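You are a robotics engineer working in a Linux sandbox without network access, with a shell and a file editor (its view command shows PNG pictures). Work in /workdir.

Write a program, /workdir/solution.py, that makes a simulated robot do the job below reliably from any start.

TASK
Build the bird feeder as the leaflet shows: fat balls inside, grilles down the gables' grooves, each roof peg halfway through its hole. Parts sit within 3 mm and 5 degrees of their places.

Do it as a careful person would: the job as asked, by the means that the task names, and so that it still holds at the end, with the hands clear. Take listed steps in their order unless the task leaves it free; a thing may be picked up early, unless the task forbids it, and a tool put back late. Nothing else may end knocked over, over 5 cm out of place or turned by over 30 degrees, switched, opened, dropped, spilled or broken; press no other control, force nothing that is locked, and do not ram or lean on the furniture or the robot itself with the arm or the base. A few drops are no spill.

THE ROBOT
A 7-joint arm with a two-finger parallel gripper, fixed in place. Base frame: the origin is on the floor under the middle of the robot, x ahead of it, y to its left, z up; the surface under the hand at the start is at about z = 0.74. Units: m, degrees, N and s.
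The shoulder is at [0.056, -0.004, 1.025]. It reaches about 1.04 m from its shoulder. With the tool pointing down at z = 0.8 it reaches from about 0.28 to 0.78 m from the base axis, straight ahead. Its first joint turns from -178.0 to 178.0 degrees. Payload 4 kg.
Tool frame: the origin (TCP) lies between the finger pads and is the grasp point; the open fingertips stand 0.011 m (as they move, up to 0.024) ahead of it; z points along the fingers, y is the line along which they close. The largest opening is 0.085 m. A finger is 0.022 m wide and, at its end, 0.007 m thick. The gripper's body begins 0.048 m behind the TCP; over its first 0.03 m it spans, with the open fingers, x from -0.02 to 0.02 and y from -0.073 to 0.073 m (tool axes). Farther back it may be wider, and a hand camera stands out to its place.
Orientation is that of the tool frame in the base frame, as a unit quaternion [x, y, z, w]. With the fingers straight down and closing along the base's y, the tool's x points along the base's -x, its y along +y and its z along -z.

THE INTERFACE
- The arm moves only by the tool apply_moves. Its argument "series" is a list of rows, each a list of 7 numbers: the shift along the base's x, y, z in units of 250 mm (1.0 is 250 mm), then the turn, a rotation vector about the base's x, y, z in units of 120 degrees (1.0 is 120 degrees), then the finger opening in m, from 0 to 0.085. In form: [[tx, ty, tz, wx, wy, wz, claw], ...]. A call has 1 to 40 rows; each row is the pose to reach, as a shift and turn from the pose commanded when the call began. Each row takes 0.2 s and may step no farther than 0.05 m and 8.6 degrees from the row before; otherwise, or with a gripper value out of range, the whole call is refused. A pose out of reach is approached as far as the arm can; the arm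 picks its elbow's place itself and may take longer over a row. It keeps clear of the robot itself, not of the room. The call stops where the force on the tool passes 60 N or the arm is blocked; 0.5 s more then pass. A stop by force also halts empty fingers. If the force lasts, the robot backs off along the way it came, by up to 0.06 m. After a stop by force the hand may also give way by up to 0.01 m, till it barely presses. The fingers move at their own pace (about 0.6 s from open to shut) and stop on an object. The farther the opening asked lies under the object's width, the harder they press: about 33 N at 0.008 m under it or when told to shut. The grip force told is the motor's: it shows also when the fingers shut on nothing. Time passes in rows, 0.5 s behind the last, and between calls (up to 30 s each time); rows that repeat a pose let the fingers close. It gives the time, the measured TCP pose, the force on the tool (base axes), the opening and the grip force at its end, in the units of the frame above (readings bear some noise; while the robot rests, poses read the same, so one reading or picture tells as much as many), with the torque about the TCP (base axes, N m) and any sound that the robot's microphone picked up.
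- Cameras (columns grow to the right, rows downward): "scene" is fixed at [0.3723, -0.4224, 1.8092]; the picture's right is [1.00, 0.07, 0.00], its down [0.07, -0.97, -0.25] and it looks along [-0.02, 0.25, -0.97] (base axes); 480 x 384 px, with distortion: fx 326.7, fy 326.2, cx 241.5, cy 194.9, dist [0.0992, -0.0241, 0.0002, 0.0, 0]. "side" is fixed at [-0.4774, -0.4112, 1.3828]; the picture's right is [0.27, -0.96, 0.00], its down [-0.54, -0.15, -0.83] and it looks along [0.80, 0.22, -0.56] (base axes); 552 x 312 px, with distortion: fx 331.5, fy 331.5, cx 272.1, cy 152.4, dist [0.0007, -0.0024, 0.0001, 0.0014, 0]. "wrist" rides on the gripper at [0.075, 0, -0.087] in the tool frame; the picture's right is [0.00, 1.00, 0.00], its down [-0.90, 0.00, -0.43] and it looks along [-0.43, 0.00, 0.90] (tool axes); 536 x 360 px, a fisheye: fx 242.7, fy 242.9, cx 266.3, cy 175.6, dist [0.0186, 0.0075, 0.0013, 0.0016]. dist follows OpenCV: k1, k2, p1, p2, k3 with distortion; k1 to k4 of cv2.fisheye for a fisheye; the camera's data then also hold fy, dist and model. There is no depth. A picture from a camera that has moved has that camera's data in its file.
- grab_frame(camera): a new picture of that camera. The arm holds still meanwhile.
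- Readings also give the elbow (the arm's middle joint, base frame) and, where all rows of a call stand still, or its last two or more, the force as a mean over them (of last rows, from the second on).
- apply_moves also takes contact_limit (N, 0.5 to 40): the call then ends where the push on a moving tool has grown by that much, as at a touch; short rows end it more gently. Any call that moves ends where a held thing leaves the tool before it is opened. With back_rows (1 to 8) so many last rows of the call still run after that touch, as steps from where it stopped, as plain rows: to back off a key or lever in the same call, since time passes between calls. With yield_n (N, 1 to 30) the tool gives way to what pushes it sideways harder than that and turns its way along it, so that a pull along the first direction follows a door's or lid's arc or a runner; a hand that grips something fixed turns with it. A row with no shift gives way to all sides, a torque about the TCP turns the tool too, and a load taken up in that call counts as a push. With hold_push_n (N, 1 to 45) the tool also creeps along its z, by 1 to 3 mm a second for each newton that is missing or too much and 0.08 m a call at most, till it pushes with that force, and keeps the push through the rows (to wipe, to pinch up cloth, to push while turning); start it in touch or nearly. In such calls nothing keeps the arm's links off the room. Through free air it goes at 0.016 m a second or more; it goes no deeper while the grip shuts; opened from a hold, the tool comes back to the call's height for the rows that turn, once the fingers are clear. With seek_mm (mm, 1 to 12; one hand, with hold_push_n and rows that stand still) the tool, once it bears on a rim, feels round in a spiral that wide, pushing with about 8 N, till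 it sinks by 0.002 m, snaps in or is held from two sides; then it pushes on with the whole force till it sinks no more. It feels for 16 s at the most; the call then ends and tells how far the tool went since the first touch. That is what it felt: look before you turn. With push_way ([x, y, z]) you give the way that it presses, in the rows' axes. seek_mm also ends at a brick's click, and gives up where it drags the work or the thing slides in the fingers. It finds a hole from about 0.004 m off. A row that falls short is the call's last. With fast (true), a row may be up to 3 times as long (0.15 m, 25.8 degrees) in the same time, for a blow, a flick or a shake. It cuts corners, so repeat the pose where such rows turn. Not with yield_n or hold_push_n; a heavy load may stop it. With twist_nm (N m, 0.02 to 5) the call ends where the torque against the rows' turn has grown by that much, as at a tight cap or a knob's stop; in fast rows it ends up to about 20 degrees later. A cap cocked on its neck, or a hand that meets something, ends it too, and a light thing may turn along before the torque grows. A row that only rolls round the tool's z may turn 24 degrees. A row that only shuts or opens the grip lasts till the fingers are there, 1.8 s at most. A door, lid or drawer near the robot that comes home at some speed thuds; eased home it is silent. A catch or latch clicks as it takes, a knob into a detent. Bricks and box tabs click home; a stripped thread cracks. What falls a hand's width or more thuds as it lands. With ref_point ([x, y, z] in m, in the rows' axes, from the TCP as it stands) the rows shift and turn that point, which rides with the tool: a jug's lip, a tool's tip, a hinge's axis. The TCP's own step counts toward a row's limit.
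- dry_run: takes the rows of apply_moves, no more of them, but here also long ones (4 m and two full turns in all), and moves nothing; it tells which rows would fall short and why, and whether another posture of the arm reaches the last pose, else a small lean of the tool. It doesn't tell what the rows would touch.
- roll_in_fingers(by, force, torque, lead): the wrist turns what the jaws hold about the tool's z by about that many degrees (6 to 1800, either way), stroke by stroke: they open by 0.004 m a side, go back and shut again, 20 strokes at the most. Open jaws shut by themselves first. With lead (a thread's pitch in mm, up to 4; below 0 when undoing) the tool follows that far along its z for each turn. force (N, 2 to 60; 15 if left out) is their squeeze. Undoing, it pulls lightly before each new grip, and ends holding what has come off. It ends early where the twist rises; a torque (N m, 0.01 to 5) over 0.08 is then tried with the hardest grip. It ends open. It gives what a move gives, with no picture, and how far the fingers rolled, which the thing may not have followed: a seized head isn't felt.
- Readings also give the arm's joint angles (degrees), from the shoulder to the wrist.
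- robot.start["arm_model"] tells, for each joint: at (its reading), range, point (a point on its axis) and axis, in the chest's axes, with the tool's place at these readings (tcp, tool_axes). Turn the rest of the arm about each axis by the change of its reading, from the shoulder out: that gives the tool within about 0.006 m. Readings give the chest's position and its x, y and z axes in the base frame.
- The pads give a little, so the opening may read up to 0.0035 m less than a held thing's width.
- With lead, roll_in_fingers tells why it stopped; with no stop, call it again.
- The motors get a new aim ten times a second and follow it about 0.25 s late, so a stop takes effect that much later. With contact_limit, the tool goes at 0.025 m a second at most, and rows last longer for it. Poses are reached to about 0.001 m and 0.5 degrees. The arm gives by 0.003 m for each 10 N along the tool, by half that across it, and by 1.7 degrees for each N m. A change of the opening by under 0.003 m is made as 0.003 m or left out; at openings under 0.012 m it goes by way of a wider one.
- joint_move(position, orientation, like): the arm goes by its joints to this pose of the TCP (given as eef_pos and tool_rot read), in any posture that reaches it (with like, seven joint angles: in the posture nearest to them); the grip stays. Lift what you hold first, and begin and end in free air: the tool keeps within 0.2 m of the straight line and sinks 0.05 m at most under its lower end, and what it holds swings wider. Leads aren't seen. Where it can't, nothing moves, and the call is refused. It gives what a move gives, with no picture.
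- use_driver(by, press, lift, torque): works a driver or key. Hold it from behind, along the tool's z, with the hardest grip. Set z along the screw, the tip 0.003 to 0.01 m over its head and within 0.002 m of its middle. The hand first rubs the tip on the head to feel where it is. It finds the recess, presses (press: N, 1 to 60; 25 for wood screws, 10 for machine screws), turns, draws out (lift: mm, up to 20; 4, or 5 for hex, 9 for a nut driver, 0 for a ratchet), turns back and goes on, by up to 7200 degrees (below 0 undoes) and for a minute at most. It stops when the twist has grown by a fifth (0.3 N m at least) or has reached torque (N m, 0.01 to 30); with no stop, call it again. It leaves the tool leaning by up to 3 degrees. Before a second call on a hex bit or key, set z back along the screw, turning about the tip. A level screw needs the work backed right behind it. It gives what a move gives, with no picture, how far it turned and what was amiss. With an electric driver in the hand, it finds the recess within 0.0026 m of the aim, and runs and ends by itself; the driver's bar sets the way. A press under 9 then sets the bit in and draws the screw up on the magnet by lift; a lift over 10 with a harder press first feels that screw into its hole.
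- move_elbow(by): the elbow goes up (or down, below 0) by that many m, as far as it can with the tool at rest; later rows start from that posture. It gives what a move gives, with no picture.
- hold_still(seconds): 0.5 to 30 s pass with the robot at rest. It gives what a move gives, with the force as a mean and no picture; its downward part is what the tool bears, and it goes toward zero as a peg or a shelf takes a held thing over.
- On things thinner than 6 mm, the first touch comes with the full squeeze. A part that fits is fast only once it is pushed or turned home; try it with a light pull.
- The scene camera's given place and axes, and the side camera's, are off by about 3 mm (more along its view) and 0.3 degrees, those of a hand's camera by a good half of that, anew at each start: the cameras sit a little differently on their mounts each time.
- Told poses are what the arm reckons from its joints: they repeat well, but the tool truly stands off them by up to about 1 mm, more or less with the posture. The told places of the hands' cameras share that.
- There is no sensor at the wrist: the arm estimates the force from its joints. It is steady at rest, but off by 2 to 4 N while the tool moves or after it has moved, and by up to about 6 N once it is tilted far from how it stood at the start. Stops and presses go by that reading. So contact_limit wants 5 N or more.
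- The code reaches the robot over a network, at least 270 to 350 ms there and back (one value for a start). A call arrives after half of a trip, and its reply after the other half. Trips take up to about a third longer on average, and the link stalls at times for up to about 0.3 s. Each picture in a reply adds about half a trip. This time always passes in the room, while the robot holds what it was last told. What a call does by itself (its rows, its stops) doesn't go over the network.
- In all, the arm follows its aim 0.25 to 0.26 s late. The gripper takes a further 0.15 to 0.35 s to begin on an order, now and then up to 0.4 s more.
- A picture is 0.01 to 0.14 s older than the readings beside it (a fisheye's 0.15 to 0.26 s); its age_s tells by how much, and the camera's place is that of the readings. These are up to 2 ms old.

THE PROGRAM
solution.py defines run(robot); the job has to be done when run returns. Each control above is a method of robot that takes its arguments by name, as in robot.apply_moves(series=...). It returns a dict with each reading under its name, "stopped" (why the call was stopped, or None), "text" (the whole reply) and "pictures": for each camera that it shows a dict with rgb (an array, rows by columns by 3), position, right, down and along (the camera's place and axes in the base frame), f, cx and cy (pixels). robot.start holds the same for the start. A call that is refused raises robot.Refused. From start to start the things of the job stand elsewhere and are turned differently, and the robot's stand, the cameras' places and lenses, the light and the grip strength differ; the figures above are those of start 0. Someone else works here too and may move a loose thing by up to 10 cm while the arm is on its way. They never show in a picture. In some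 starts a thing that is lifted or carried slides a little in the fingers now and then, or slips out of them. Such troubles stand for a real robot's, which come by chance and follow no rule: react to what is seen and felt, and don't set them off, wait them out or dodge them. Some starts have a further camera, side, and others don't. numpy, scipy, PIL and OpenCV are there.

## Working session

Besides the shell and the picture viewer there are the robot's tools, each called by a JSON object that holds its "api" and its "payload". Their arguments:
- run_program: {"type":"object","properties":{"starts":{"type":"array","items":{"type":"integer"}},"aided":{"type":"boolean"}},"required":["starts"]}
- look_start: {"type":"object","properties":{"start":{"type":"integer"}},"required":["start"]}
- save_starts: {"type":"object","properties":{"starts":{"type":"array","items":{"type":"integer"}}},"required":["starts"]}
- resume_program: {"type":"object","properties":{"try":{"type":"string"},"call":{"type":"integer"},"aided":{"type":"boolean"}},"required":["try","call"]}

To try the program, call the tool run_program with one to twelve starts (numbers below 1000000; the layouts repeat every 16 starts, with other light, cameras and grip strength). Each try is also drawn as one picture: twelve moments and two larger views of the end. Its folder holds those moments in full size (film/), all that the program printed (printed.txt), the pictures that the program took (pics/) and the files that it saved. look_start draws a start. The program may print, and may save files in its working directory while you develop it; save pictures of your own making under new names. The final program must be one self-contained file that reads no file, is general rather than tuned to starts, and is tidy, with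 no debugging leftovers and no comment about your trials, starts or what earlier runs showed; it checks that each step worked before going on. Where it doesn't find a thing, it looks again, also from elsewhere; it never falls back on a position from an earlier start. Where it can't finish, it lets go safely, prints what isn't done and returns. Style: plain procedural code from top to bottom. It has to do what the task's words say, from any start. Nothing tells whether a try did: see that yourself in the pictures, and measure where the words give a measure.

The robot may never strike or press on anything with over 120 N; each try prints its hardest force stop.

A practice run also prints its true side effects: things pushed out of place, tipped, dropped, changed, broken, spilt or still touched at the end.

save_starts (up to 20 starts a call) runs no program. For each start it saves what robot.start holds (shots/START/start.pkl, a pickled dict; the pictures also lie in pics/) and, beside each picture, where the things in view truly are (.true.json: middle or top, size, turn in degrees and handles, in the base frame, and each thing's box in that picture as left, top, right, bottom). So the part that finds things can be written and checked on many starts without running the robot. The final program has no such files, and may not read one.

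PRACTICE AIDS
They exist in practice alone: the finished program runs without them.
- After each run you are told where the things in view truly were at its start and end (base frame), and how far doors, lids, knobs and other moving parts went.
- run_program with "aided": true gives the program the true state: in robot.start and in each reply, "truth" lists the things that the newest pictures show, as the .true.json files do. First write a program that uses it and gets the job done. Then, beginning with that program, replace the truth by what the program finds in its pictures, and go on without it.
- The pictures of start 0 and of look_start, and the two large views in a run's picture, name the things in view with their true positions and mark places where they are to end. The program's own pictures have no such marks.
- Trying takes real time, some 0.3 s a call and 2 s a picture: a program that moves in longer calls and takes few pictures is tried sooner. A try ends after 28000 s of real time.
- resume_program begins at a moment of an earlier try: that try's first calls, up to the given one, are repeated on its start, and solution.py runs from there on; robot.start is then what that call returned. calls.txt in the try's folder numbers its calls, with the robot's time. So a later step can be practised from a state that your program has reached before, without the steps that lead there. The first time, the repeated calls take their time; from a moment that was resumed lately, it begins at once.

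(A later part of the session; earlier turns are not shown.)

```bash
cd /workdir; cat src/c_sight.py src/d_motion.py
```

```text
# ---------------------------------------------------------------- pictures

MOUNT = shift(75, 0, -87.35) @ turn(y=-25.5) @ turn(z=90)


def make_view(picture, opening):
    base = shift(*1000 * np.array(picture["position"]))
    base[:3, :3] = Rotation.from_matrix(np.c_[picture["right"], picture["down"], picture["along"]]).as_matrix()
    rgb = cv2.GaussianBlur(picture["rgb"].astype(np.float32), (0, 0), 0.7)
    return Record(base=base, lens=picture, rgb=rgb, opening=opening, on_wrist=picture["model"] == "fisheye", maps={})


def camera_of(view):
    return inv(S.bench) @ view.base @ (S.mount_error if view.on_wrist else np.eye(4))


def tool_of(view):
    return inv(S.bench) @ view.base @ inv(MOUNT)


def project(view, points):
    """Pixels of points, and which of them lie in the picture."""
    x, y, z = apply(inv(camera_of(view)), points).T
    lens, k = view.lens, view.lens["dist"]
    radius = np.hypot(x, y) + 1e-9
    angle = np.minimum(np.arctan2(radius, z), 1.4)
    if view.on_wrist:
        scale = angle * np.polyval([k[3], k[2], k[1], k[0], 1], angle ** 2) / radius
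    else:
        scale = np.tan(angle) * np.polyval([k[4], k[1], k[0], 1], np.tan(angle) ** 2) / radius
    pixels = np.c_[lens["f"] * x * scale + lens["cx"], lens["fy"] * y * scale + lens["cy"]]
    height, width = view.rgb.shape[:2]
    inside = (pixels > 3).all(axis=1) & (pixels < (width - 4, height - 4)).all(axis=1)
    return pixels, inside & (angle < (1.03 if view.on_wrist else 0.8))


def sample(image, pixels):
    pixels = pixels.astype(np.float32)
    return cv2.remap(image, pixels[..., 0], pixels[..., 1], cv2.INTER_LINEAR)


def moved_planes(T, planes):
    return [p @ inv(T) for p in planes]


def hand_planes(view):
    if not view.on_wrist:
        return []
    if "hand" not in view.maps:
        view.maps["hand"] = [planes_of(points) for points in finger_solids(view.opening) + PALM[:1]]
    return moved_planes(tool_of(view), view.maps["hand"])


def hidden(points, eye, blockers, grow):
    """Which points a convex blocker, grown by so many mm, hides from the eye."""
    if not blockers or not len(points):
        return np.zeros(len(points), bool)
    planes, starts = np.vstack(blockers), np.cumsum([0] + [len(p) for p in blockers[:-1]])
    rate = (points - eye) @ planes[:, :3].T + 1e-9
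    crossing = (grow - planes[:, :3] @ eye - planes[:, 3]) / rate
    enter = np.maximum.reduceat(np.where(rate < 0, crossing, 0), starts, axis=1)
    leave = np.minimum.reduceat(np.where(rate > 0, crossing, 1), starts, axis=1)
    return (np.maximum(enter, 0) < np.minimum(leave, 1)).any(axis=1)


def ramp(value, low, high):
    return np.clip((value - low) / (high - low), 0, 1)


def colour_map(view, colour):
    """How well each pixel fits a colour, from 0 to 1, with the board's grey as white."""
    if colour not in view.maps:
        red, green, blue = np.log(cv2.GaussianBlur(view.rgb, (0, 0), 0.6) / S.white + 0.03).transpose(2, 0, 1)
        warm, sallow = red - green, 2 * green - red - blue
        view.maps[colour] = {
            "green": lambda: ramp(warm - 0.1 * ramp(green, -1.0, -1.6), -0.08, -0.22),
            "red": lambda: ramp(sallow, -0.25, -0.55),
            "yellow": lambda: ramp(sallow, 0.22, 0.55) * ramp(warm, -0.08, 0.0),
            "nutty": lambda: ramp(warm, 0.25, 0.38) * ramp(abs(sallow), 0.4, 0.22),
            "dark": lambda: ramp(green, -0.5, -0.9) * ramp(abs(sallow), 0.6, 0.35),
            "orange": lambda: ramp(warm, 0.2, 0.32) * ramp(abs(sallow), 0.35, 0.22),
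            "pale": lambda: (ramp(sallow, 0.03, 0.09) * ramp(sallow, 0.45, 0.3) * ramp(warm, 0.02, 0.08)
                             * ramp(warm, 0.38, 0.28) * ramp(green, -1.6, -1.1)),
            "grey": lambda: ramp(np.hypot(warm, green - blue), 0.35, 0.15),
            "mesh": lambda: cv2.GaussianBlur(ramp(abs(green - cv2.GaussianBlur(green, (0, 0), 2.5)), 0.01, 0.06)
                                             * cv2.erode(colour_map(view, "grey"), np.ones((5, 5))), (0, 0), 1.5),
        }[colour]().astype(np.float32)
    return view.maps[colour]


def visible_edges(kind, T, view, others):
    """Edge samples that a view shows of a part at T, in the part's frame, and which are on its outline."""
    eye = camera_of(view)[:3, 3]
    own_eye, edges = apply(inv(T), eye), kind.shape.edges
    sight = (own_eye - edges[:, :3]) / norm(own_eye - edges[:, :3], axis=1)[:, None]
    one, two = (sight * edges[:, 6:9]).sum(axis=1), (sight * edges[:, 9:12]).sum(axis=1)
    bend = (edges[:, 6:9] * edges[:, 9:12]).sum(axis=1)
    outline = one * two < 0
    crease = (np.minimum(one, two) > 0.08) & ((bend < 0.87) | (bend > 0.99999))
    keep = (outline | crease) & (abs((sight * edges[:, 3:6]).sum(axis=1)) < 0.995)
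    edges, outline = edges[keep], outline[keep]
    points = apply(T, edges[:, :3])
    keep = project(view, points)[1] & ~hidden(edges[:, :3], own_eye, kind.shape.planes, -0.3)
    keep &= ~hidden(points, eye, hand_planes(view), 0.8) & ~hidden(points, eye, others, -0.5)
    return edges[keep], outline[keep]


def match_edges(kind, T, view, edges, outline, width):
    """For each sample: its place, its pixels per mm across the edge, the offset seen and the trust in it."""
    points, R = apply(T, edges[:, :3]), T[:3, :3]
    pixels = project(view, points)[0]
    slopes = np.stack([project(view, points + 0.1 * axis)[0] - pixels for axis in np.eye(3)], axis=2) / 0.1
    along = np.einsum("nij,nj->ni", slopes, edges[:, 3:6] @ R.T)
    along /= norm(along, axis=1)[:, None] + 1e-9
    across = np.c_[along[:, 1], -along[:, 0]]
    gain = np.einsum("nij,ni->nj", slopes, across)
    outward = np.where((gain * ((edges[:, 6:9] + edges[:, 9:12]) @ R.T)).sum(axis=1) < 0, -1, 1)[:, None]
    across, gain = across * outward, gain * outward
    steps = np.arange(-2 * width - 3, 2 * width + 3.1, 0.5)
    strip = pixels[:, None] + steps[None, :, None] * across[:, None]
    profile = sum(sample(view.rgb, strip + k * along[:, None]) for k in (-1.5, 0, 1.5)) / 3
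    tint = sample(colour_map(view, kind.colour), strip)
    deeper = sample(colour_map(view, kind.colour), strip[:, :-8] - 2 * across[:, None])
    contrast = norm(profile[:, 2:] - profile[:, :-2], axis=2)[:, 2:-2] / S.white.mean()
    before, here, after = contrast[:, :-2], contrast[:, 1:-1], contrast[:, 2:]
    peak = (here > before) & (here >= after)
    offset = steps[4:-4] + peak * 0.25 * (before - after) / np.minimum(before - 2 * here + after, -1e-9)
    inner, outer = np.maximum(tint[:, :-8], deeper), tint[:, 8:]
    fitting = np.where(outline[:, None] & (kind.colour != "grey"), inner * (1 - 0.6 * outer), np.maximum(inner, outer))
    trust = peak * here ** 2 / (here ** 2 + 0.04 ** 2) * (0.1 + 0.9 * fitting) * np.exp(-(offset / width) ** 2 / 4)
    best = (trust * np.sqrt(here) * np.exp(-(offset / width) ** 2 / 4)).argmax(axis=1)
    index = np.arange(len(best))
    return points, gain, offset[index, best], trust[index, best]


def fit(kind, T, views, spread, frame=None, others=(), widths=(5, 3.5, 2.5, 1.7, 1.2, 0.9, 0.9)):
    """Moves a part's pose until its edges lie on those in the views.

    spread is how far it may be off along and about the axes of frame. Gives the pose and the share of edges seen."""
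    frame = shift(*T[:3, 3]) if frame is None else frame
    total, support, shown = np.zeros(6), 0.0, []
    for step, width in enumerate(widths):
        if step % 3 == 0:
            shown = [(view, *visible_edges(kind, T, view, list(others))) for view in views]
        matches = [match_edges(kind, T, *entry, width) for entry in shown if len(entry[1])]
        if sum(len(m[0]) for m in matches) < 6:
            return T, 0.0
        points, gain, offset, trust = (np.concatenate(column) for column in zip(*matches))
        gain = gain @ frame[:3, :3]
        rows = np.c_[gain, np.radians(np.cross(apply(inv(frame), points), gain))]
        weight = trust * min(1.0, 100 / len(trust)) / max(1.0, width / 2) ** 2
        stiffness = 1 / np.square(spread)
        change = np.linalg.solve((rows.T * weight) @ rows + np.diag(stiffness),
                                 (rows.T * weight) @ offset - stiffness * total)
        total += change
        T = frame @ shift(*change[:3]) @ turn(*change[3:]) @ inv(frame) @ T
        support = trust.sum() / (len(trust) + 5)
    return T, support


def calibrate(kind, T, views):
    """Fits the floor's pose and the wrist camera's true seat together; each view may be a little off by itself."""
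    total, stiffness = np.zeros(12), 1 / np.square([9, 9, 9, 0.1, 0.1, 3, 1.5, 1.5, 2, 0.2, 0.2, 0.2])
    scatter = np.diag(1 / np.square([0.3, 0.3, 0.3, 0.06, 0.06, 0.06]))
    for width in (4, 3, 2, 1.5, 1, 1, 0.8, 0.8):
        normal, pull = np.diag(stiffness), -stiffness * total
        for view in views:
            edges, outline = visible_edges(kind, T, view, [])
            if len(edges) < 30:
                continue
            points, gain, offset, trust = match_edges(kind, T, view, edges, outline, width)
            camera = camera_of(view)
            turned = gain @ camera[:3, :3]
            rows = np.c_[gain, np.radians(np.cross(points - T[:3, 3], gain)),
                         -turned, -np.radians(np.cross(apply(inv(camera), points), turned))]
            square, side = (rows.T * trust) @ rows, (rows.T * trust) @ offset
            slack = square[:, 6:] @ inv(square[6:, 6:] + scatter)
            normal, pull = normal + square - slack @ square[6:], pull + side - slack @ side[6:]
        change = np.linalg.solve(normal, pull)
        total += change
        T = nudge(T, change[:6])
        S.mount_error = S.mount_error @ shift(*change[6:9]) @ turn(*change[9:])
    return T


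def without(view, image, solids):
    """A copy of an image with the solids' pixels set to 0."""
    image = image.copy()
    for points in solids:
        pixels, inside = project(view, (points[:, None] + points[::1 + len(points) // 16]).reshape(-1, 3) / 2)
        if inside.any():
            cv2.fillConvexPoly(image, cv2.convexHull(pixels.round().astype(np.int32)), 0)
    return image


def clear_of_hand(view):
    """1 where a picture shows the room, 0 where it shows the gripper."""
    if "clear" not in view.maps:
        hand = placed(tool_of(view), finger_solids(view.opening) + PALM[:1]) if view.on_wrist else []
        view.maps["clear"] = without(view, np.ones(view.rgb.shape[:2], np.float32), hand)
    return view.maps["clear"]


def from_above(views, images, xs, ys, z):
    """The mean of the views' images over a level grid, and how many views see each cell."""
    gx, gy = np.meshgrid(xs, ys)
    total, count = 0.0, 0.0
    for view, image in zip(views, images):
        pixels, inside = project(view, np.c_[gx.ravel(), gy.ravel(), np.full(gx.size, z)])
        pixels = pixels.reshape(*gx.shape, 2)
        weight = inside.reshape(gx.shape) * sample(clear_of_hand(view), pixels)
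        total, count = total + weight * sample(image, pixels), count + weight
    return (total / (count + 1e-6)).astype(np.float32), count


def floor_guesses(views):
    """Likely poses of the wooden floor on its grey board, seen in the base frame, the best first."""
    xs, ys = np.arange(-300, 1100, 5.0), np.arange(-900, 900, 5.0)
    u, v = np.meshgrid(np.arange(-300, 301, 5), np.arange(-300, 301, 5))
    tones = [np.log((view.rgb[..., 1] + 8) / (view.rgb[..., 2] + 8)) for view in views]
    tone, count = from_above(views, [np.clip(t - np.median(t), -0.4, 0.4) for t in tones], xs, ys, -8)
    guesses = []
    for yaw in range(0, 180, 3):
        x, y = apply(turn(z=-yaw), np.c_[u.ravel(), v.ravel(), np.zeros(u.size)]).T[:2].reshape(2, *u.shape)
        wood = (abs(x) < 156) & (abs(y) < 76)
        rim = (abs(x) < 200) & (abs(y) < 120) & ((abs(x) > 168) | (abs(y) > 88))
        score = cv2.filter2D(tone, -1, (wood / wood.sum() - rim / rim.sum()).astype(np.float32)) * (count > 0.5)
        row, column = np.unravel_index(score.argmax(), score.shape)
        away = bearing((xs[column], ys[row])) - 90
        guesses.append((score.max(), shift(xs[column], ys[row]) @ turn(z=away + wrap(2 * (yaw - away)) / 2)))
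    return [T for _, T in sorted(guesses, key=lambda guess: -guess[0])]


def board_white(view, floor):
    """The board's colour, read along the floor's near side."""
    points = [(x, y, BOARD) for x in range(-190, 150, 6) for y in range(-125, -94, 6)]
    pixels, inside = project(view, apply(floor, points))
    inside &= sample(clear_of_hand(view), pixels[None])[0] > 0.5
    return np.median(sample(view.rgb, pixels[None])[0][inside], axis=0) if inside.sum() > 40 else None


def probes(kind, R):
    """Points just inside and just beside the outline that a part turned by R shows from above, with their weights."""
    corners = apply(R, kind.shape.points)
    low, high = corners.min(axis=0), corners.max(axis=0)
    points = np.random.default_rng(0).uniform(low - (12, 12, 0), high + (12, 12, 0), (30000, 3))
    depth = np.max([depth_in(planes, points) for planes in moved_planes(R, kind.shape.planes)], axis=0)
    outline = ConvexHull(corners[:, :2]).equations
    beyond = (points[:, :2] @ outline[:, :2].T + outline[:, 2]).max(axis=1)
    inside = points[(depth > 1) & (beyond > -12)][:60]
    beside = points[(beyond > 4) & (depth > -12) & (points[:, 2] > low[2] + min(0.5 * (high[2] - low[2]), 70) - 20)][:60]
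    weights = np.r_[np.full(len(inside), 1 / len(inside)), np.full(len(beside), -0.8 / len(beside))]
    return np.vstack([inside, beside]), weights


def likely_places(kind, views, known):
    """Resting poses at which the views show the part's colour inside it and not around it, the best first."""
    cell, pad = 4, 38
    xs, ys = np.arange(-440.0, kind.reach, cell), np.arange(-290.0, 150, cell)
    colour = "mesh" if kind.colour == "grey" else kind.colour
    images = [without(view, colour_map(view, colour), known) for view in views]
    layers, poses = {}, []
    best, choice = np.zeros((len(ys), len(xs)), np.float32), np.zeros((len(ys), len(xs)), int)
    for rest in kind.rests:
        points, weights = probes(kind, rest)
        lowest, reach = apply(rest, kind.shape.points)[:, 2].min(), norm(points[:, :2], axis=1).max()
        for yaw, level in product(np.arange(0, kind.period if rest[2, 2] > 0.9 else 360, max(3, 360 / reach)), kind.levels):
            poses.append(shift(z=level - lowest) @ turn(z=yaw) @ rest)
            score = np.zeros_like(best)
            cells = np.round(apply(poses[-1] @ inv(rest), points) / cell).astype(int)
            for (i, j, k), weight in zip(cells, weights.astype(np.float32)):
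                if k not in layers:
                    mean, count = from_above(views, images, xs, ys, k * cell)
                    layers[k] = np.pad(mean * count / (count + 0.5), pad + 2)
                score += weight * layers[k][pad + 2 + j:, pad + 2 + i:][:len(ys), :len(xs)]
            choice[score > best] = len(poses) - 1
            best = np.maximum(best, score)
    places = []
    while len(places) < 7 and best.max() > 0.08:
        row, column = np.unravel_index(best.argmax(), best.shape)
        places.append((best.max(), shift(xs[column], ys[row]) @ poses[choice[row, column]]))
        cv2.circle(best, (int(column), int(row)), 6, 0, -1)
    return places


def cup_agreement(kind, T, views, others):
    """How well the views show a cup's colour on its wall and bottom, and its seeds in its mouth."""
    disc = np.vstack([ring((0, 0, 0), r, count=r) for r in (5, 11)])
    wall = np.vstack([ring((0, 0, z), 20, count=14) for z in (-9, 0, 9)])
    points = apply(T, np.vstack([disc + 12 * Z, disc - 15 * Z, wall]))
    normals = np.vstack([0 * disc + Z, 0 * disc - Z, wall * (0.05, 0.05, 0)]) @ T[:3, :3].T
    mouth, total, weight = np.arange(len(points)) < len(disc), 0.0, 0.1
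    for view in views:
        eye, (pixels, inside) = camera_of(view)[:3, 3], project(view, points)
        square = ramp(((eye - points) * normals).sum(axis=1) / norm(eye - points, axis=1), 0.25, 1)
        square *= inside & ~hidden(points, eye, hand_planes(view) + list(others), 0)
        seen = [sample(colour_map(view, colour), pixels[None])[0] for colour in (kind.filling, kind.colour)]
        total, weight = total + square @ np.where(mouth, *seen), weight + square.sum()
    return total / weight


def grooves_forward(T, views, others):
    """A gable's pose, turned so that +x is the face on which the views show grooves."""
    scores = []
    for pose in (T, T @ turn(z=180)):
        trust = [np.full(4, 0.25)]
        for view in views:
            edges, outline = visible_edges(GABLE, pose, view, others)
            grooves = (edges[:, 6] + edges[:, 9] > 1.99) & (edges[:, 2] < 100)
            if grooves.any():
                trust.append(match_edges(GABLE, pose, view, edges[grooves], outline[grooves], 1.2)[3])
        scores.append(np.concatenate(trust).mean())
    note('grooves', np.round(scores, 2))
    return T if scores[0] >= scores[1] else T @ turn(z=180)


def best_fit(kind, T, views, others, slack, frame=None, tries=8):
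    """The best of many fits begun around T. slack is how far it may be off, in the axes of frame or its own."""
    random, best = np.random.default_rng(1), (T, -1.0)
    for round_ in range(2):
        centre = best[0]
        own = centre if frame is None else frame
        steps = [np.zeros(6)] + list(random.normal(size=(tries - 1, 6)) * slack / (1 + round_))
        starts = [own @ shift(*step[:3]) @ turn(*step[3:]) @ inv(own) @ centre for step in steps]
        for start in starts + [centre @ twin for twin in kind.twins]:
            pose, support = fit(kind, start, views, np.add(slack, 0.02), start if frame is None else frame, others)
            support *= cup_agreement(kind, pose, views, others) if kind.filling else 1
            if support > best[1]:
                best = pose, support
    return best


# ---------------------------------------------------------------- moving the arm

SHOULDER, UPPER_ARM, FOREARM, WRIST = np.array([60.0, 0.0, 1025.0]), 420.8, 314.3, 309.5
ROOM = [box(-405, 900, -265, 400, -100, TABLE), box(-370, 370, -225, 115, TABLE, BOARD),
        np.vstack([rectangle(-190, 350, 122, 400, TABLE), rectangle(-190, 350, 270, 400, 235)]),
        box(-700, -485, -900, 500, -100, 900)]


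class Trouble(Exception):
    """A step didn't go as planned."""


def angles_of(T):
    """The heading, lean and roll of a tool pose; the heading runs through the turns that the wrist can make."""
    pointing = T[:3, 2]
    axis = np.cross(-Z, pointing)
    swing = axis / (norm(axis) + 1e-9) * np.degrees(np.arccos(np.clip(-pointing[2], -1, 1)))
    heading = bearing(-(turn(*-swing) @ T)[:3, 0])
    wrist = T[:3, 3] - WRIST * pointing
    inward = 270 + wrap(bearing(apply(inv(S.bench), SHOULDER) - wrist) - 270)
    roll, lean, _ = apply(turn(z=-heading), swing)
    return np.array([inward + wrap(heading - inward), -lean, roll])


def posture(T):
    """The joint angles that reach a tool pose with the elbow up, or None if it's too near a limit."""
    B = S.bench @ T
    wrist = B[:3, 3] - WRIST * B[:3, 2] - SHOULDER
    span = norm(wrist)
    if not 262 < span < 716:
        return None
    elbow = np.degrees(np.arccos((span ** 2 - UPPER_ARM ** 2 - FOREARM ** 2) / (2 * UPPER_ARM * FOREARM)))
    shoulder = np.degrees(np.arccos(wrist[2] / span)
                          - np.arccos((UPPER_ARM ** 2 + span ** 2 - FOREARM ** 2) / (2 * UPPER_ARM * span)))
    hand = (turn(z=bearing(wrist)) @ turn(y=shoulder + elbow))[:3, :3].T @ B[:3, :3]
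    twist, bend = bearing(hand[:, 2]), np.degrees(np.arccos(np.clip(hand[2, 2], -1, 1)))
    spin = wrap(180 - bearing((-hand[2, 0], hand[2, 1])))
    if not 12 < bend < 112 or abs(twist) > 85 or abs(spin) > 165:
        return None
    return [bearing(wrist), shoulder, 0.0, elbow, -twist, bend, spin]


def read(reply):
    base = shift(*1000 * np.array(reply["eef_pos"]))
    base[:3, :3] = Rotation.from_quat(reply["tool_rot"]).as_matrix()
    S.reply, S.tool, S.width = reply, inv(S.bench) @ base, 1000 * reply["width"]


def pose_along(steps, T):
    """The pose on a chain of steps that lies nearest to T."""
    poses = [nudge(A, difference(A, B) * share) for A, B in zip(steps, steps[1:])
             for share in np.linspace(0, 1, 2 + int(8 * norm(difference(A, B))))]
    return min(poses, key=lambda P: norm(difference(P, T)))


def move(*targets, opening=None, pace=40.0, rest=0, **options):
    """Goes straight from pose to pose, so many mm a row. Gives None, or why it stopped short."""
    S.opening = S.opening if opening is None else float(np.clip(opening, 0, 85))
    steps = [S.aim]
    for target in targets or [S.aim]:
        start, way = steps[-1], difference(steps[-1], target)
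        count = int(max(1, np.ceil(norm(way[:3]) / pace), np.ceil(norm(way[3:]) / min(8, pace / 4))))
        steps += [nudge(start, way * k / count) for k in range(1, count + 1)]
    steps += steps[-1:] * rest
    for first in range(0, len(steps) - 1, 20):
        chain = [S.aim] + steps[first + 1:first + 21]
        rows = [difference(S.bench @ S.aim, S.bench @ T) / (250, 250, 250, 120, 120, 120) for T in chain[1:]]
        read(S.robot.apply_moves(series=[row.tolist() + [S.opening / 1000] for row in rows], **options))
        error = difference(chain[-1], S.tool)
        if S.reply["stopped"] and "contact_limit" in options and norm(S.reply["ft_force"]) < 45:
            S.aim = pose_along(chain, S.tool)
        elif S.reply["stopped"] or norm(error) > 4:
            S.aim = S.tool
        else:
            S.aim = chain[-1]
            continue
        return S.reply["stopped"] or "the arm fell short"
    return None


def surroundings(without=()):
    """Everything on the bench that the hand must keep clear of."""
    solids = ROOM + S.racks
    for part in S.parts:
        if part.pose is not None and part is not S.held and not any(part is other for other in without):
            solids = solids + placed(part.pose, part.kind.hulls)
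    return obstacle_set(solids)


def carried_solids():
    return hand_solids(S.width) + (placed(S.grip, S.held.kind.hulls) if S.held else [])


def route(A, B, obstacles):
    """The lowest, shortest way from A to B that keeps its distance from everything, or None."""
    solids, start, end = carried_solids(), angles_of(A), angles_of(B)
    length = max(norm(B[:3, 3] - A[:3, 3]), 2.5 * norm(end - start), 1.0)
    first, last = (min(15.0, clearance(T, solids, obstacles) - 1.5) for T in (A, B))
    detours = product((0, 20, 45, 75, 110, 150, 200), (0, -50, -100, -160), (0.35, 0.1, 0.0))
    for up, aside, slope in sorted(detours, key=lambda d: 1.5 * d[0] - d[1] - 20 * d[2]):
        rise = np.array([0, aside, up])
        corners = np.array([(0, 0), (slope, 1), (1 - slope, 1), (1, 0)])
        stations = [(a + (b - a) * k / count, k == count) for a, b in zip(corners, corners[1:])
                    for count in [int(np.ceil(norm((b - a) * (length, norm(rise))) / 18))] for k in range(1, count + 1)]
        path = []
        for k, ((share, lift), corner) in enumerate(stations):
            T = shift(*A[:3, 3] + share * (B - A)[:3, 3] + lift * rise) @ facing(*start + share * (end - start))
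            gap = clearance(T, solids, obstacles) if posture(T) or k < len(stations) / 4 else -np.inf
            if gap < min(15.0, first + 0.25 * share * length, last + 0.25 * (1 - share) * length):
                break
            path += [T] * int(corner or k % 2 or gap < 25) + [T] * int(corner and gap < 25)
        else:
            return path
    return None


def travel(target, opening=None):
    path = route(S.aim, target, surroundings())
    if path is None:
        raise Trouble("no free way")
    stopped = move(*path, opening=opening)
    if stopped:
        raise Trouble(stopped)


def look(camera="wrist"):
    return make_view(S.robot.grab_frame(camera=camera)["pictures"][camera], S.width)


def look_at(point, distance, heading=270, lean=0, roll=0, blockers=()):
    """A wrist picture of a point, from about so far beyond the fingers, as near that way as the arm can stand."""
    obstacles, solids = surroundings(), carried_solids()
    changes = product((0, 40, 90), (0, -25, 25, -50, 50), (0, -12, 12, -25, 25, -38, 38), (0, -12, 12, -25, 25))
    changes = sorted(changes, key=lambda c: norm(np.multiply(c, (0.4, 0.6, 1, 1))))
    poses = (T for screens, (farther, *change) in product((list(blockers), []), changes)
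             for T in [shift(*point) @ facing(*np.add((heading, lean, roll), change)) @ shift(-35, 0, -distance - farther)]
             if posture(T) and not hidden(np.array([point]), (T @ MOUNT)[:3, 3], screens, 2)[0]
             and clearance(T, solids, obstacles) > 16)
    for T in islice(poses, 8):
        if route(S.aim, T, obstacles):
            travel(T)
            return look()
    raise Trouble("no place to look from")
```

```bash
cd /workdir; cat src/e_find.py; cat src/g_run.py
```

```text
# ---------------------------------------------------------------- finding things

OVERVIEW = [((-60, -90, -10), 200, 180, 0), ((-280, -60, -10), 200, 180, 10), ((-270, -130, -10), 200, 270, -15),
            ((-250, -20, -10), 200, 300, -25), ((0, -170, -10), 170, 270, 0), ((300, -150, -10), 190, 270, 0),
            ((330, -60, -10), 190, 360, 0)]
FLOOR_VIEWS = [((60, 0, 0), 100, 360, 0), ((-40, 0, 0), 100, 360, 15), ((0, 0, 0), 90, 270, -25),
               ((-70, 0, 0), 90, 180, -5), ((50, 0, 0), 110, 180, 30)]
UNEXPLORED = [box(-400, -190, -260, 115, BOARD, 140), box(-400, 560, -260, 115, BOARD, 45)]
NARROW = (2.5, 1.7, 1.2, 0.9, 0.9)


def part_of(kind):
    return Record(kind=kind, pose=None, seat=None)


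def blockers(part):
    """The planes of all that may hide a part."""
    planes = [planes_of(points) for points in S.racks]
    for other in S.parts:
        pose = S.tool @ S.grip if other is S.held else other.pose
        if other is not part and pose is not None:
            planes += moved_planes(pose, other.kind.hull_planes)
    return planes


def plainest(kind, T):
    """The same pose of a round part, without any turn about its own round axis."""
    if not kind.round_about:
        return T
    x, z = T[:3, 0] if kind.round_about == "x" else X, T[:3, 2] if kind.round_about == "z" else Z
    y = np.cross(z, x) / norm(np.cross(z, x))
    plain = T.copy()
    plain[:3, :3] = np.c_[x, y, np.cross(x, y)] if kind.round_about == "x" else np.c_[np.cross(y, z), y, z]
    return plain


def middle_of(part):
    return apply(part.pose, part.kind.shape.points.mean(axis=0))


def identify(kind, views):
    """Gives a pose to as many missing parts of a kind as the views show."""
    for part in [part for part in S.parts if part.kind is kind and part.pose is None]:
        others = [other for other in S.parts if other.pose is not None and other is not S.held]
        alike = [points for other in others if other.kind.colour == kind.colour and kind is not GABLE
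                 for points in placed(other.pose, other.kind.hulls)]
        taken = [p for other in others for p in moved_planes(other.pose, other.kind.hull_planes)]
        found = []
        for score, guess in likely_places(kind, views, alike):
            near = sorted([view for view in views if project(view, guess[None, :3, 3])[1][0]],
                          key=lambda view: norm(camera_of(view)[:3, 3] - guess[:3, 3]))[:4]
            pose, support = best_fit(kind, guess, near, blockers(part), kind.slack, tries=6)
            points = apply(pose, kind.shape.points)
            core = 0.5 * (points + points.mean(axis=0))
            overlap = max([(depth_in(planes, core) > -4).mean() for planes in taken], default=0)
            note('   candidate', kind.name, p6(pose), round(score, 2), round(support, 2), round(overlap, 2))
            if support > 0.36 and overlap < 0.2 and points[:, 2].min() > TABLE - 8:
                found.append((support * np.sqrt(score), plainest(kind, pose)))
        if not found:
            return
        part.pose = max(found, key=lambda entry: entry[0])[1]
        note('found', kind.name, p6(part.pose), off(kind, part.pose))


def set_bench(T):
    """Moves the bench frame to the level pose nearest to T."""
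    level = shift(*T[:2, 3]) @ turn(z=bearing(T[:3, 0]))
    S.bench, S.aim, S.tool = S.bench @ level, inv(level) @ S.aim, inv(level) @ S.tool


def find_floor():
    """Takes the hand over the feeder's floor and puts the bench frame there."""
    views = [make_view(picture, S.width) for picture in S.robot.start["pictures"].values()]
    for attempt in range(4):
        set_bench(floor_guesses(views)[0] if attempt == 0 else inv(S.bench) @ shift(z=776) @ floor_guesses(views)[0])
        over = shift(0, -120, 250) @ facing(270)
        lifted = shift(z=max(0, 250 - S.aim[2, 3])) @ S.aim
        if posture(over) and not move(lifted, shift(*over[:3, 3] - lifted[:3, 3]) @ lifted):
            goal = S.bench @ over
            read(S.robot.joint_move(position=(goal[:3, 3] / 1000).tolist(), like=[float(q) for q in posture(over)],
                                    orientation=Rotation.from_matrix(goal[:3, :3]).as_quat().tolist()))
            S.aim = over
            view = look()
            S.white = board_white(view, np.eye(4))
            if S.white is not None:
                pose, support = fit(FLOOR, np.eye(4), [view], (15, 15, 4, 0.1, 0.1, 4),
                                    widths=(12, 9, 7, 5, 3.5, 2.5, 1.7, 1.2, 0.9))
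                note('floor', p6(pose), support)
                if support > 0.5:
                    set_bench(pose)
                    return view
        S.bench, S.aim = shift(z=776), inv(shift(z=776)) @ S.bench @ S.aim
        move(shift(y=(120, -240, 120, 0)[attempt], z=40) @ S.aim)
        views = [look(), look("scene")]
    raise Trouble("the feeder's floor wasn't found")


def survey():
    """Looks over the whole bench, learns how the wrist camera sits and finds the parts."""
    views = [find_floor()] + [look_at(*entry) for entry in OVERVIEW + FLOOR_VIEWS]
    S.floor.pose = calibrate(FLOOR, np.eye(4), views)
    note('calibrated', p6(S.floor.pose), p6(S.mount_error))
    S.racks = []
    for kind in (ROOF, GABLE, GRILLE, PERCH, BALL, PEG, SEED_CUP, NUT_CUP):
        identify(kind, views[:1 + len(OVERVIEW)])
        S.racks += [points for part in S.parts if part.kind is kind and part.pose is not None
                    for points in placed(part.pose, kind.rack)]


def search(kind, near=None):
    """Looks for missing parts of a kind: first round a place, if one is given, then over the whole bench."""
    def missing():
        return sum(part.kind is kind and part.pose is None for part in S.parts)

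    before = missing()
    rounds = [[((near[0], near[1], -10), 190, heading, 0) for heading in (180, 270, 360)]] if near is not None else []
    rounds += [OVERVIEW, [((x, y, -10), 190, heading, lean) for x, y, heading, lean in (
        (330, 20, 180, 0), (400, -150, 300, 0), (100, -180, 200, 0), (0, 60, 270, 0), (-150, -190, 340, 0),
        (-330, -180, 200, 0), (-340, 40, 270, -10), (-340, 40, 180, 0))]]
    for places in rounds:
        identify(kind, [look_at(*entry) for entry in places])
        if missing() < before:
            return
    raise Trouble(f"a {kind.name} wasn't found")


def locate(part):
    """Measures a part from two sides. Gives the views, or None if it is no longer there."""
    kind, others = part.kind, blockers(part)
    sides = sorted(kind.sides, key=lambda side: abs(side[0] - angles_of(S.aim)[0]))
    distance = 60 + 0.4 * np.ptp(kind.shape.points, axis=0).max()
    views = [look_at(middle_of(part), distance, *side, blockers=others) for side in sides]
    pose, support = best_fit(kind, part.pose, views, others, kind.slack)
    pose, support = fit(kind, pose, views, np.add(kind.slack, 0.02), pose, others, NARROW)
    latest = fit(kind, pose, views[-1:], (1, 1, 1, 0.3, 0.3, 0.3), None, others, NARROW)[1]
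    note('located', kind.name, p6(pose), round(support, 2), round(latest, 2), off(kind, pose))
    if support < 0.38 or latest < 0.25:
        return None
    part.pose = grooves_forward(pose, views, others) if kind is GABLE else plainest(kind, pose)
    return views


# ---------------------------------------------------------------- the job

def run(robot):
    S.robot, S.bench, S.mount_error = robot, shift(z=776), np.eye(4)
    S.floor, S.held, S.racks = part_of(FLOOR), None, UNEXPLORED
    S.parts = [S.floor] + [part_of(kind) for kind, _ in LEAFLET]
    read(robot.start)
    S.aim, S.opening = S.tool, 85.0
    survey()
    for kind, seat in LEAFLET:
        checkpoint(kind, seat)
        for attempt in range(3):
            if fit_one(kind, seat):
                break
```

```bash
cd /workdir; cat src/f_handle.py
```

```text
# ---------------------------------------------------------------- taking and fitting parts

GRIP_SPREAD = (1.0, 0.7, 1.0, 0.25, 1.2, 0.3)
PECKS = [0.3 * np.sqrt(k) * np.array([np.cos(2.4 * k), np.sin(2.4 * k)]) for k in range(28)]


def standing_gables():
    gables = [part for part in S.parts if part.kind is GABLE and part.seat is not None]
    return sorted(gables, key=lambda gable: gable.seat[0, 3])


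def seat_pose(kind, seat):
    """Where a seat is now: on the floor, between the gables or in one of them."""
    gables = standing_gables()
    if kind is PEG:
        gable = gables[int(seat[0, 3] > 0)]
        return gable.pose @ inv(gable.seat) @ seat
    if kind in (GRILLE, ROOF):
        height = 100 if kind is GRILLE else 142
        left, right = (apply(inv(S.floor.pose) @ gable.pose, height * Z) for gable in gables)
        return S.floor.pose @ shift(*(left + right) / 2 - height * Z) @ turn(z=bearing(right - left)) @ seat
    return S.floor.pose @ seat


def way_in(kind, seat):
    """For the last stretch: where the hand leaves the part, the way it goes there and where it waits before."""
    pose = seat_pose(kind, seat)
    way = pose[:3, 0] if kind is PEG else -S.floor.pose[:3, 2]
    end = shift(*-kind.short * way) @ pose
    wait = -23 * way + 22 * Z if kind is PEG else (-0.35 * seat[0, 3] * (kind is BALL), 0, kind.entry + 24)
    return end, way, shift(*wait) @ end


def tilt_of(T):
    return np.degrees(np.arccos(np.clip(-T[2, 2], -1, 1)))


def best_spin(kind, pose, hold, opening, lifts, obstacles, extra=lambda T: 0):
    """Of the equal ways to lay a hold on a part, the handiest one that keeps clear: its cost and its spin."""
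    solids, best = hand_solids(opening), (np.inf, None)
    tools = [pose @ spin @ hold for spin in kind.spins]
    options = [(0.35 * tilt_of(T) + 0.02 * abs(angles_of(T)[0] - 270), T, spin)
               for T, spin in zip(tools, kind.spins) if tilt_of(T) < 62 and posture(T)]
    for cost, T, spin in sorted(options, key=lambda option: option[0]):
        if cost > best[0]:
            break
        path = [T, T @ shift(z=-20), T @ shift(z=-45)] + [shift(*lift) @ T for lift in lifts]
        gap = clearance(T, solids, obstacles)
        if gap > 1 and all(posture(P) and posture(shift(y=8) @ P) for P in path):
            gap = min([gap] + [clearance(P, solids, obstacles) for P in path[1:]])
            cost += 3 * max(0, 7 - gap) + extra(T)
            if gap > 1 and cost < best[0]:
                best = cost, spin
    return best


def best_landing(part, seat, hold, obstacles):
    """The cost and spin of the handiest way to seat a part with this hold."""
    kind = part.kind
    end, way, wait = way_in(kind, seat)
    lifts = [(wait - end)[:3, 3], -(kind.entry + 5) * way, -0.5 * kind.entry * way]
    return best_spin(kind, end, hold, kind.width + 7, lifts, obstacles)


def plan_grasp(part, seat, views):
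    """The handiest grasp that both takes a part and sets it on a seat, or None."""
    kind, obstacles, plans = part.kind, surroundings([part]), []
    for hold in kind.grasps:
        leave, last = best_landing(part, seat, hold.tool, obstacles)
        for gape in (kind.gape, kind.gape / 2) if last is not None else ():
            take, spin = best_spin(kind, part.pose, hold.tool, kind.width + gape, [35 * Z], obstacles)
            if spin is not None:
                plans.append(Record(cost=hold.cost + take + leave + 1.5 * (kind.gape - gape), hold=hold.tool,
                                    spin=spin, opening=kind.width + gape))
    return min(plans, key=lambda plan: plan.cost, default=None)


def holding():
    return abs(S.width - S.held.kind.width) < 5 and S.width > 1.2 and S.reply["finger_force"] > 3


def take(part, plan):
    """Grips a part as planned and lifts it clear."""
    kind, others = part.kind, blockers(part)
    travel(part.pose @ plan.spin @ plan.hold @ shift(z=-45), plan.opening)
    pose, support = fit(kind, part.pose, [look()], (0.7, 0.7, 0.5, 0.2, 0.2, 0.4), None, others, NARROW)
    note('last look', difference(part.pose, pose), round(support, 2), off(kind, pose))
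    if support < 0.3:
        raise Trouble(f"the {kind.name} has moved")
    tool = pose @ plan.spin @ plan.hold
    if move(tool, pace=5, contact_limit=8) and norm((S.tool - tool)[:3, 3]) > 2.5:
        move(S.aim @ shift(z=-45), pace=10)
        raise Trouble(f"the hand met something on its way to the {kind.name}")
    move(opening=kind.width - kind.squeeze)
    move(rest=1)
    S.held, S.grip, S.grip_taken, part.pose = part, inv(plan.hold), inv(plan.hold), pose @ plan.spin
    note('gripped', round(S.width, 1), S.reply['finger_force'], difference(S.tool, tool))
    if not holding():
        let_go(plan.opening)
        raise Trouble(f"the fingers missed the {kind.name}")
    rise, part.seat = 35 + (kind.entry if part.seat is not None else 0), None
    stopped = move(shift(z=rise) @ S.aim, pace=6)
    if stopped:
        raise Trouble(stopped)


def let_go(opening):
    """Opens the fingers and draws them off the part."""
    move(opening=opening)
    move(rest=1)
    S.held = None
    move(S.aim @ shift(z=-20), S.aim @ shift(z=-45), pace=8)


def check_grip(view):
    """Measures how the held part sits in the fingers now. Gives whether it has slid or turned since the last look."""
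    kind, tool, others = S.held.kind, tool_of(view), blockers(S.held)
    free = np.repeat([1, kind is not BALL], 3)
    pose, support = fit(kind, tool @ S.grip_taken, [view], free * GRIP_SPREAD + 0.01, tool, others, NARROW)
    slid, better = best_fit(kind, tool @ S.grip, [view], others, free * (4, 0.5, 4, 0.4, 6, 0.4), tool, tries=14)
    note('grip', difference(S.grip_taken, inv(tool) @ pose), round(support, 2), difference(S.grip_taken, inv(tool) @ slid), round(better, 2), off(kind, pose))
    if better > 1.15 * support + 0.03:
        pose, support, S.grip_taken = slid, better, inv(tool) @ slid
    if not holding() or support < 0.25:
        raise Trouble(f"the {kind.name} isn't in the fingers as it was")
    before, S.grip = S.grip, inv(tool) @ pose
    change = difference(before, S.grip)
    return norm(change[:3]) > 3 or norm(change[3:]) > 2.5


def check_site(views):
    """Measures the floor and the standing gables afresh; what is fitted already goes along with the floor."""
    pose, support = fit(FLOOR, S.floor.pose, views, (1.5, 1.5, 0.3, 0.04, 0.04, 0.5), None, blockers(S.floor))
    note('site', difference(S.floor.pose, pose), round(support, 2))
    if support < 0.3:
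        raise Trouble("the floor has moved")
    S.floor.pose = pose
    for part in S.parts:
        if part.seat is not None:
            part.pose = pose @ part.seat
    for gable in standing_gables():
        pose, support = fit(GABLE, gable.pose, views, (0.6, 0.6, 0.4, 0.05, 0.15, 0.4), gable.pose, blockers(gable), NARROW)
        note('   gable', difference(gable.pose, pose), round(support, 2))
        if support > 0.3:
            gable.pose = pose


def line_up(target, tip, way):
    """Brings the tool to a pose so closely that the tip, given in the tool's frame, is on its line."""
    stopped = move(target, pace=4, contact_limit=8)
    for _ in range(4):
        miss, twist = apply(target, tip) - apply(S.tool, tip), turn_between(S.tool, target) @ way
        miss, twist = miss - (miss @ way) * way, twist * (abs(twist) > 0.2) * (S.held.kind in (PERCH, GRILLE, ROOF))
        if stopped or (norm(miss) < 0.35 and not twist):
            break
        stopped = move(nudge(S.aim, 0.7 * np.r_[miss, twist * way]))
    return stopped


def first_steps(kind, end, way, camera):
    """The poses by which a part gets its first hold. A long part dips its corner near the camera in first,
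    presses it outward and is then levelled."""
    lead = kind.lead_in
    if lead is None:
        return [shift(*-(kind.entry - depth) * way) @ end for depth in (-1.5, min(6, kind.entry - 1))]
    side = np.sign(apply(inv(end), camera)[0])
    pivot = shift(*np.multiply(lead.corner, (side, 1, 1)))
    return [end @ shift(side * out, 0, kind.entry - depth) @ pivot @ turn(y=side * tilt) @ inv(pivot)
            for out, depth, tilt in ((-lead.margin, -2, lead.tilt), (-lead.margin, lead.depth, lead.tilt),
                                     (lead.push, lead.depth, lead.tilt), (lead.push, lead.depth, 0), (0, lead.depth, 0))]


def gable_gives_way(view, seat):
    """Whether a peg pushes its gable over instead of going into it."""
    gable = standing_gables()[int(seat[0, 3] > 0)]
    pose = best_fit(GABLE, gable.pose, [view], blockers(gable), (0.4, 0.4, 0.3, 0.1, 2, 0.3))[0]
    note('   gives', apply(inv(gable.pose) @ pose, 125 * Z) - 125 * Z, off(GABLE, pose))
    return apply(inv(gable.pose) @ pose, 125 * Z)[0] > 2.5


def put(part, seat):
    """Carries the held part to its seat, feels it in and lets go."""
    kind = part.kind
    spin = best_landing(part, seat, inv(S.grip), surroundings())[1]
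    if spin is None:
        raise Trouble(f"the {kind.name} can't be fitted as it is held")
    travel(way_in(kind, seat)[2] @ spin @ inv(S.grip))
    check_grip(look())
    shifted = True
    for attempt, (u, v) in enumerate(PECKS):
        end, way, _ = way_in(kind, seat)
        if shifted or attempt % 5 == 0:
            move(shift(*-(kind.entry + 5) * way) @ end @ spin @ inv(S.grip), pace=5, contact_limit=8)
            view = look()
            check_grip(view)
            check_site([view])
            end, way, _ = way_in(kind, seat)
        end, hold = end @ (shift(0, u, v) if kind is PEG else shift(u, v)), spin @ inv(S.grip)
        steps = [pose @ hold for pose in first_steps(kind, end, way, (end @ hold @ MOUNT)[:3, 3])]
        tip = apply(inv(hold), kind.tip)
        stopped = line_up(steps[0], tip, way)
        note('   lined', apply(inv(end) @ S.tool, tip) - kind.tip, turn_between(steps[0], S.tool))
        lag = shift(*(S.aim - steps[0])[:3, 3])
        stopped = stopped or move(*[lag @ step for step in steps[1:]], pace=1.5, contact_limit=6)
        shifted = False
        if not stopped:
            view = look()
            shifted = check_grip(view) or (kind is PEG and gable_gives_way(view, seat))
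        for until, pace, limit in ((4, 3, 9), (0 if kind is PEG else -4, 1, 6)):
            left = (end @ hold - S.tool)[:3, 3] @ way
            if not (stopped or shifted) and left > until + 1:
                stopped = move(shift(*(left - until) * way) @ S.aim, pace=pace, contact_limit=limit)
        left = (end @ hold - S.tool)[:3, 3] @ way
        note('put', attempt, round(left, 2), apply(inv(end) @ S.tool, tip) - kind.tip, turn_between(end @ hold, S.tool), S.reply['ft_force'], bool(stopped), shifted)
        if not holding():
            raise Trouble(f"the {kind.name} left the fingers")
        if left < min(3, 0.6 * kind.entry) and not shifted:
            part.pose, part.seat = plainest(kind, S.tool @ S.grip), seat
            let_go(kind.width + 7)
            return
        move(shift(*-(kind.entry + 4 - left) * way) @ S.aim, pace=4)
    raise Trouble(f"the {kind.name} doesn't go in")


def misfit(part):
    """How far a part is off its seat, in mm and degrees."""
    seat = S.floor.pose @ part.seat
    twins = [np.eye(4)] + [turn(z=180)] * (part.kind is not GABLE)
    angle = min(norm(turn_between(plainest(part.kind, seat @ twin), part.pose)) for twin in twins)
    return norm((seat - part.pose)[:3, 3]), angle


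def push_peg(part):
    """Pushes a started peg on with the shut fingers until it is halfway through its hole."""
    end = seat_pose(PEG, part.seat)
    tools = [end @ shift(-28 - 11, 0, fingertip(0) - 6) @ facing(heading) for heading in (0, 180)]
    tool = min(tools, key=lambda T: norm(turn_between(T, S.aim)))
    way = end[:3, 0]
    start = shift(*-28 * way) @ tool
    move(shift(z=30) @ start, opening=0, pace=15, rest=3)
    stopped = move(start, pace=5, contact_limit=8) or move(tool, pace=1.5, contact_limit=9)
    note('pushed', difference(S.tool, tool), S.reply['ft_force'], bool(stopped))
    part.pose = plainest(PEG, shift(*(S.tool - tool)[:3, 3] @ way * way) @ end)
    move(shift(*-8 * way) @ S.aim, shift(*45 * Z - 8 * way) @ S.aim, pace=8)


def fit_one(kind, seat):
    """Fetches a loose part of a kind and fits it to a seat."""
    loose = [part for part in S.parts if part.kind is kind and part.seat is None]
    if all(part.pose is None for part in loose):
        search(kind)
    known = [part for part in loose if part.pose is not None]
    part = min(known, key=lambda part: norm((part.pose - seat)[:2, 3]))
    views = locate(part)
    if views is None:
        near, part.pose = part.pose[:3, 3], None
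        search(kind, near)
        return False
    plan = plan_grasp(part, seat, views)
    if plan is None:
        raise Trouble(f"no way to grip the {kind.name}")
    note('plan', round(plan.cost, 1), angles_of(part.pose @ plan.spin @ plan.hold), plan.opening)
    take(part, plan)
    put(part, seat)
    if kind is PEG:
        push_peg(part)
    view, pose = look(), part.pose if kind is PEG else seat_pose(kind, seat)
    check_site([view])
    pose, support = fit(kind, pose, [view], (2, 2, 1, 1.5, 1.5, 1.5), None, blockers(part), NARROW)
    part.pose = plainest(kind, pose)
    note('FITTED', kind.name, np.round(misfit(part), 1), round(support, 2), p6(inv(S.floor.pose) @ part.pose), true_seat(kind, part.pose))
    return True
```

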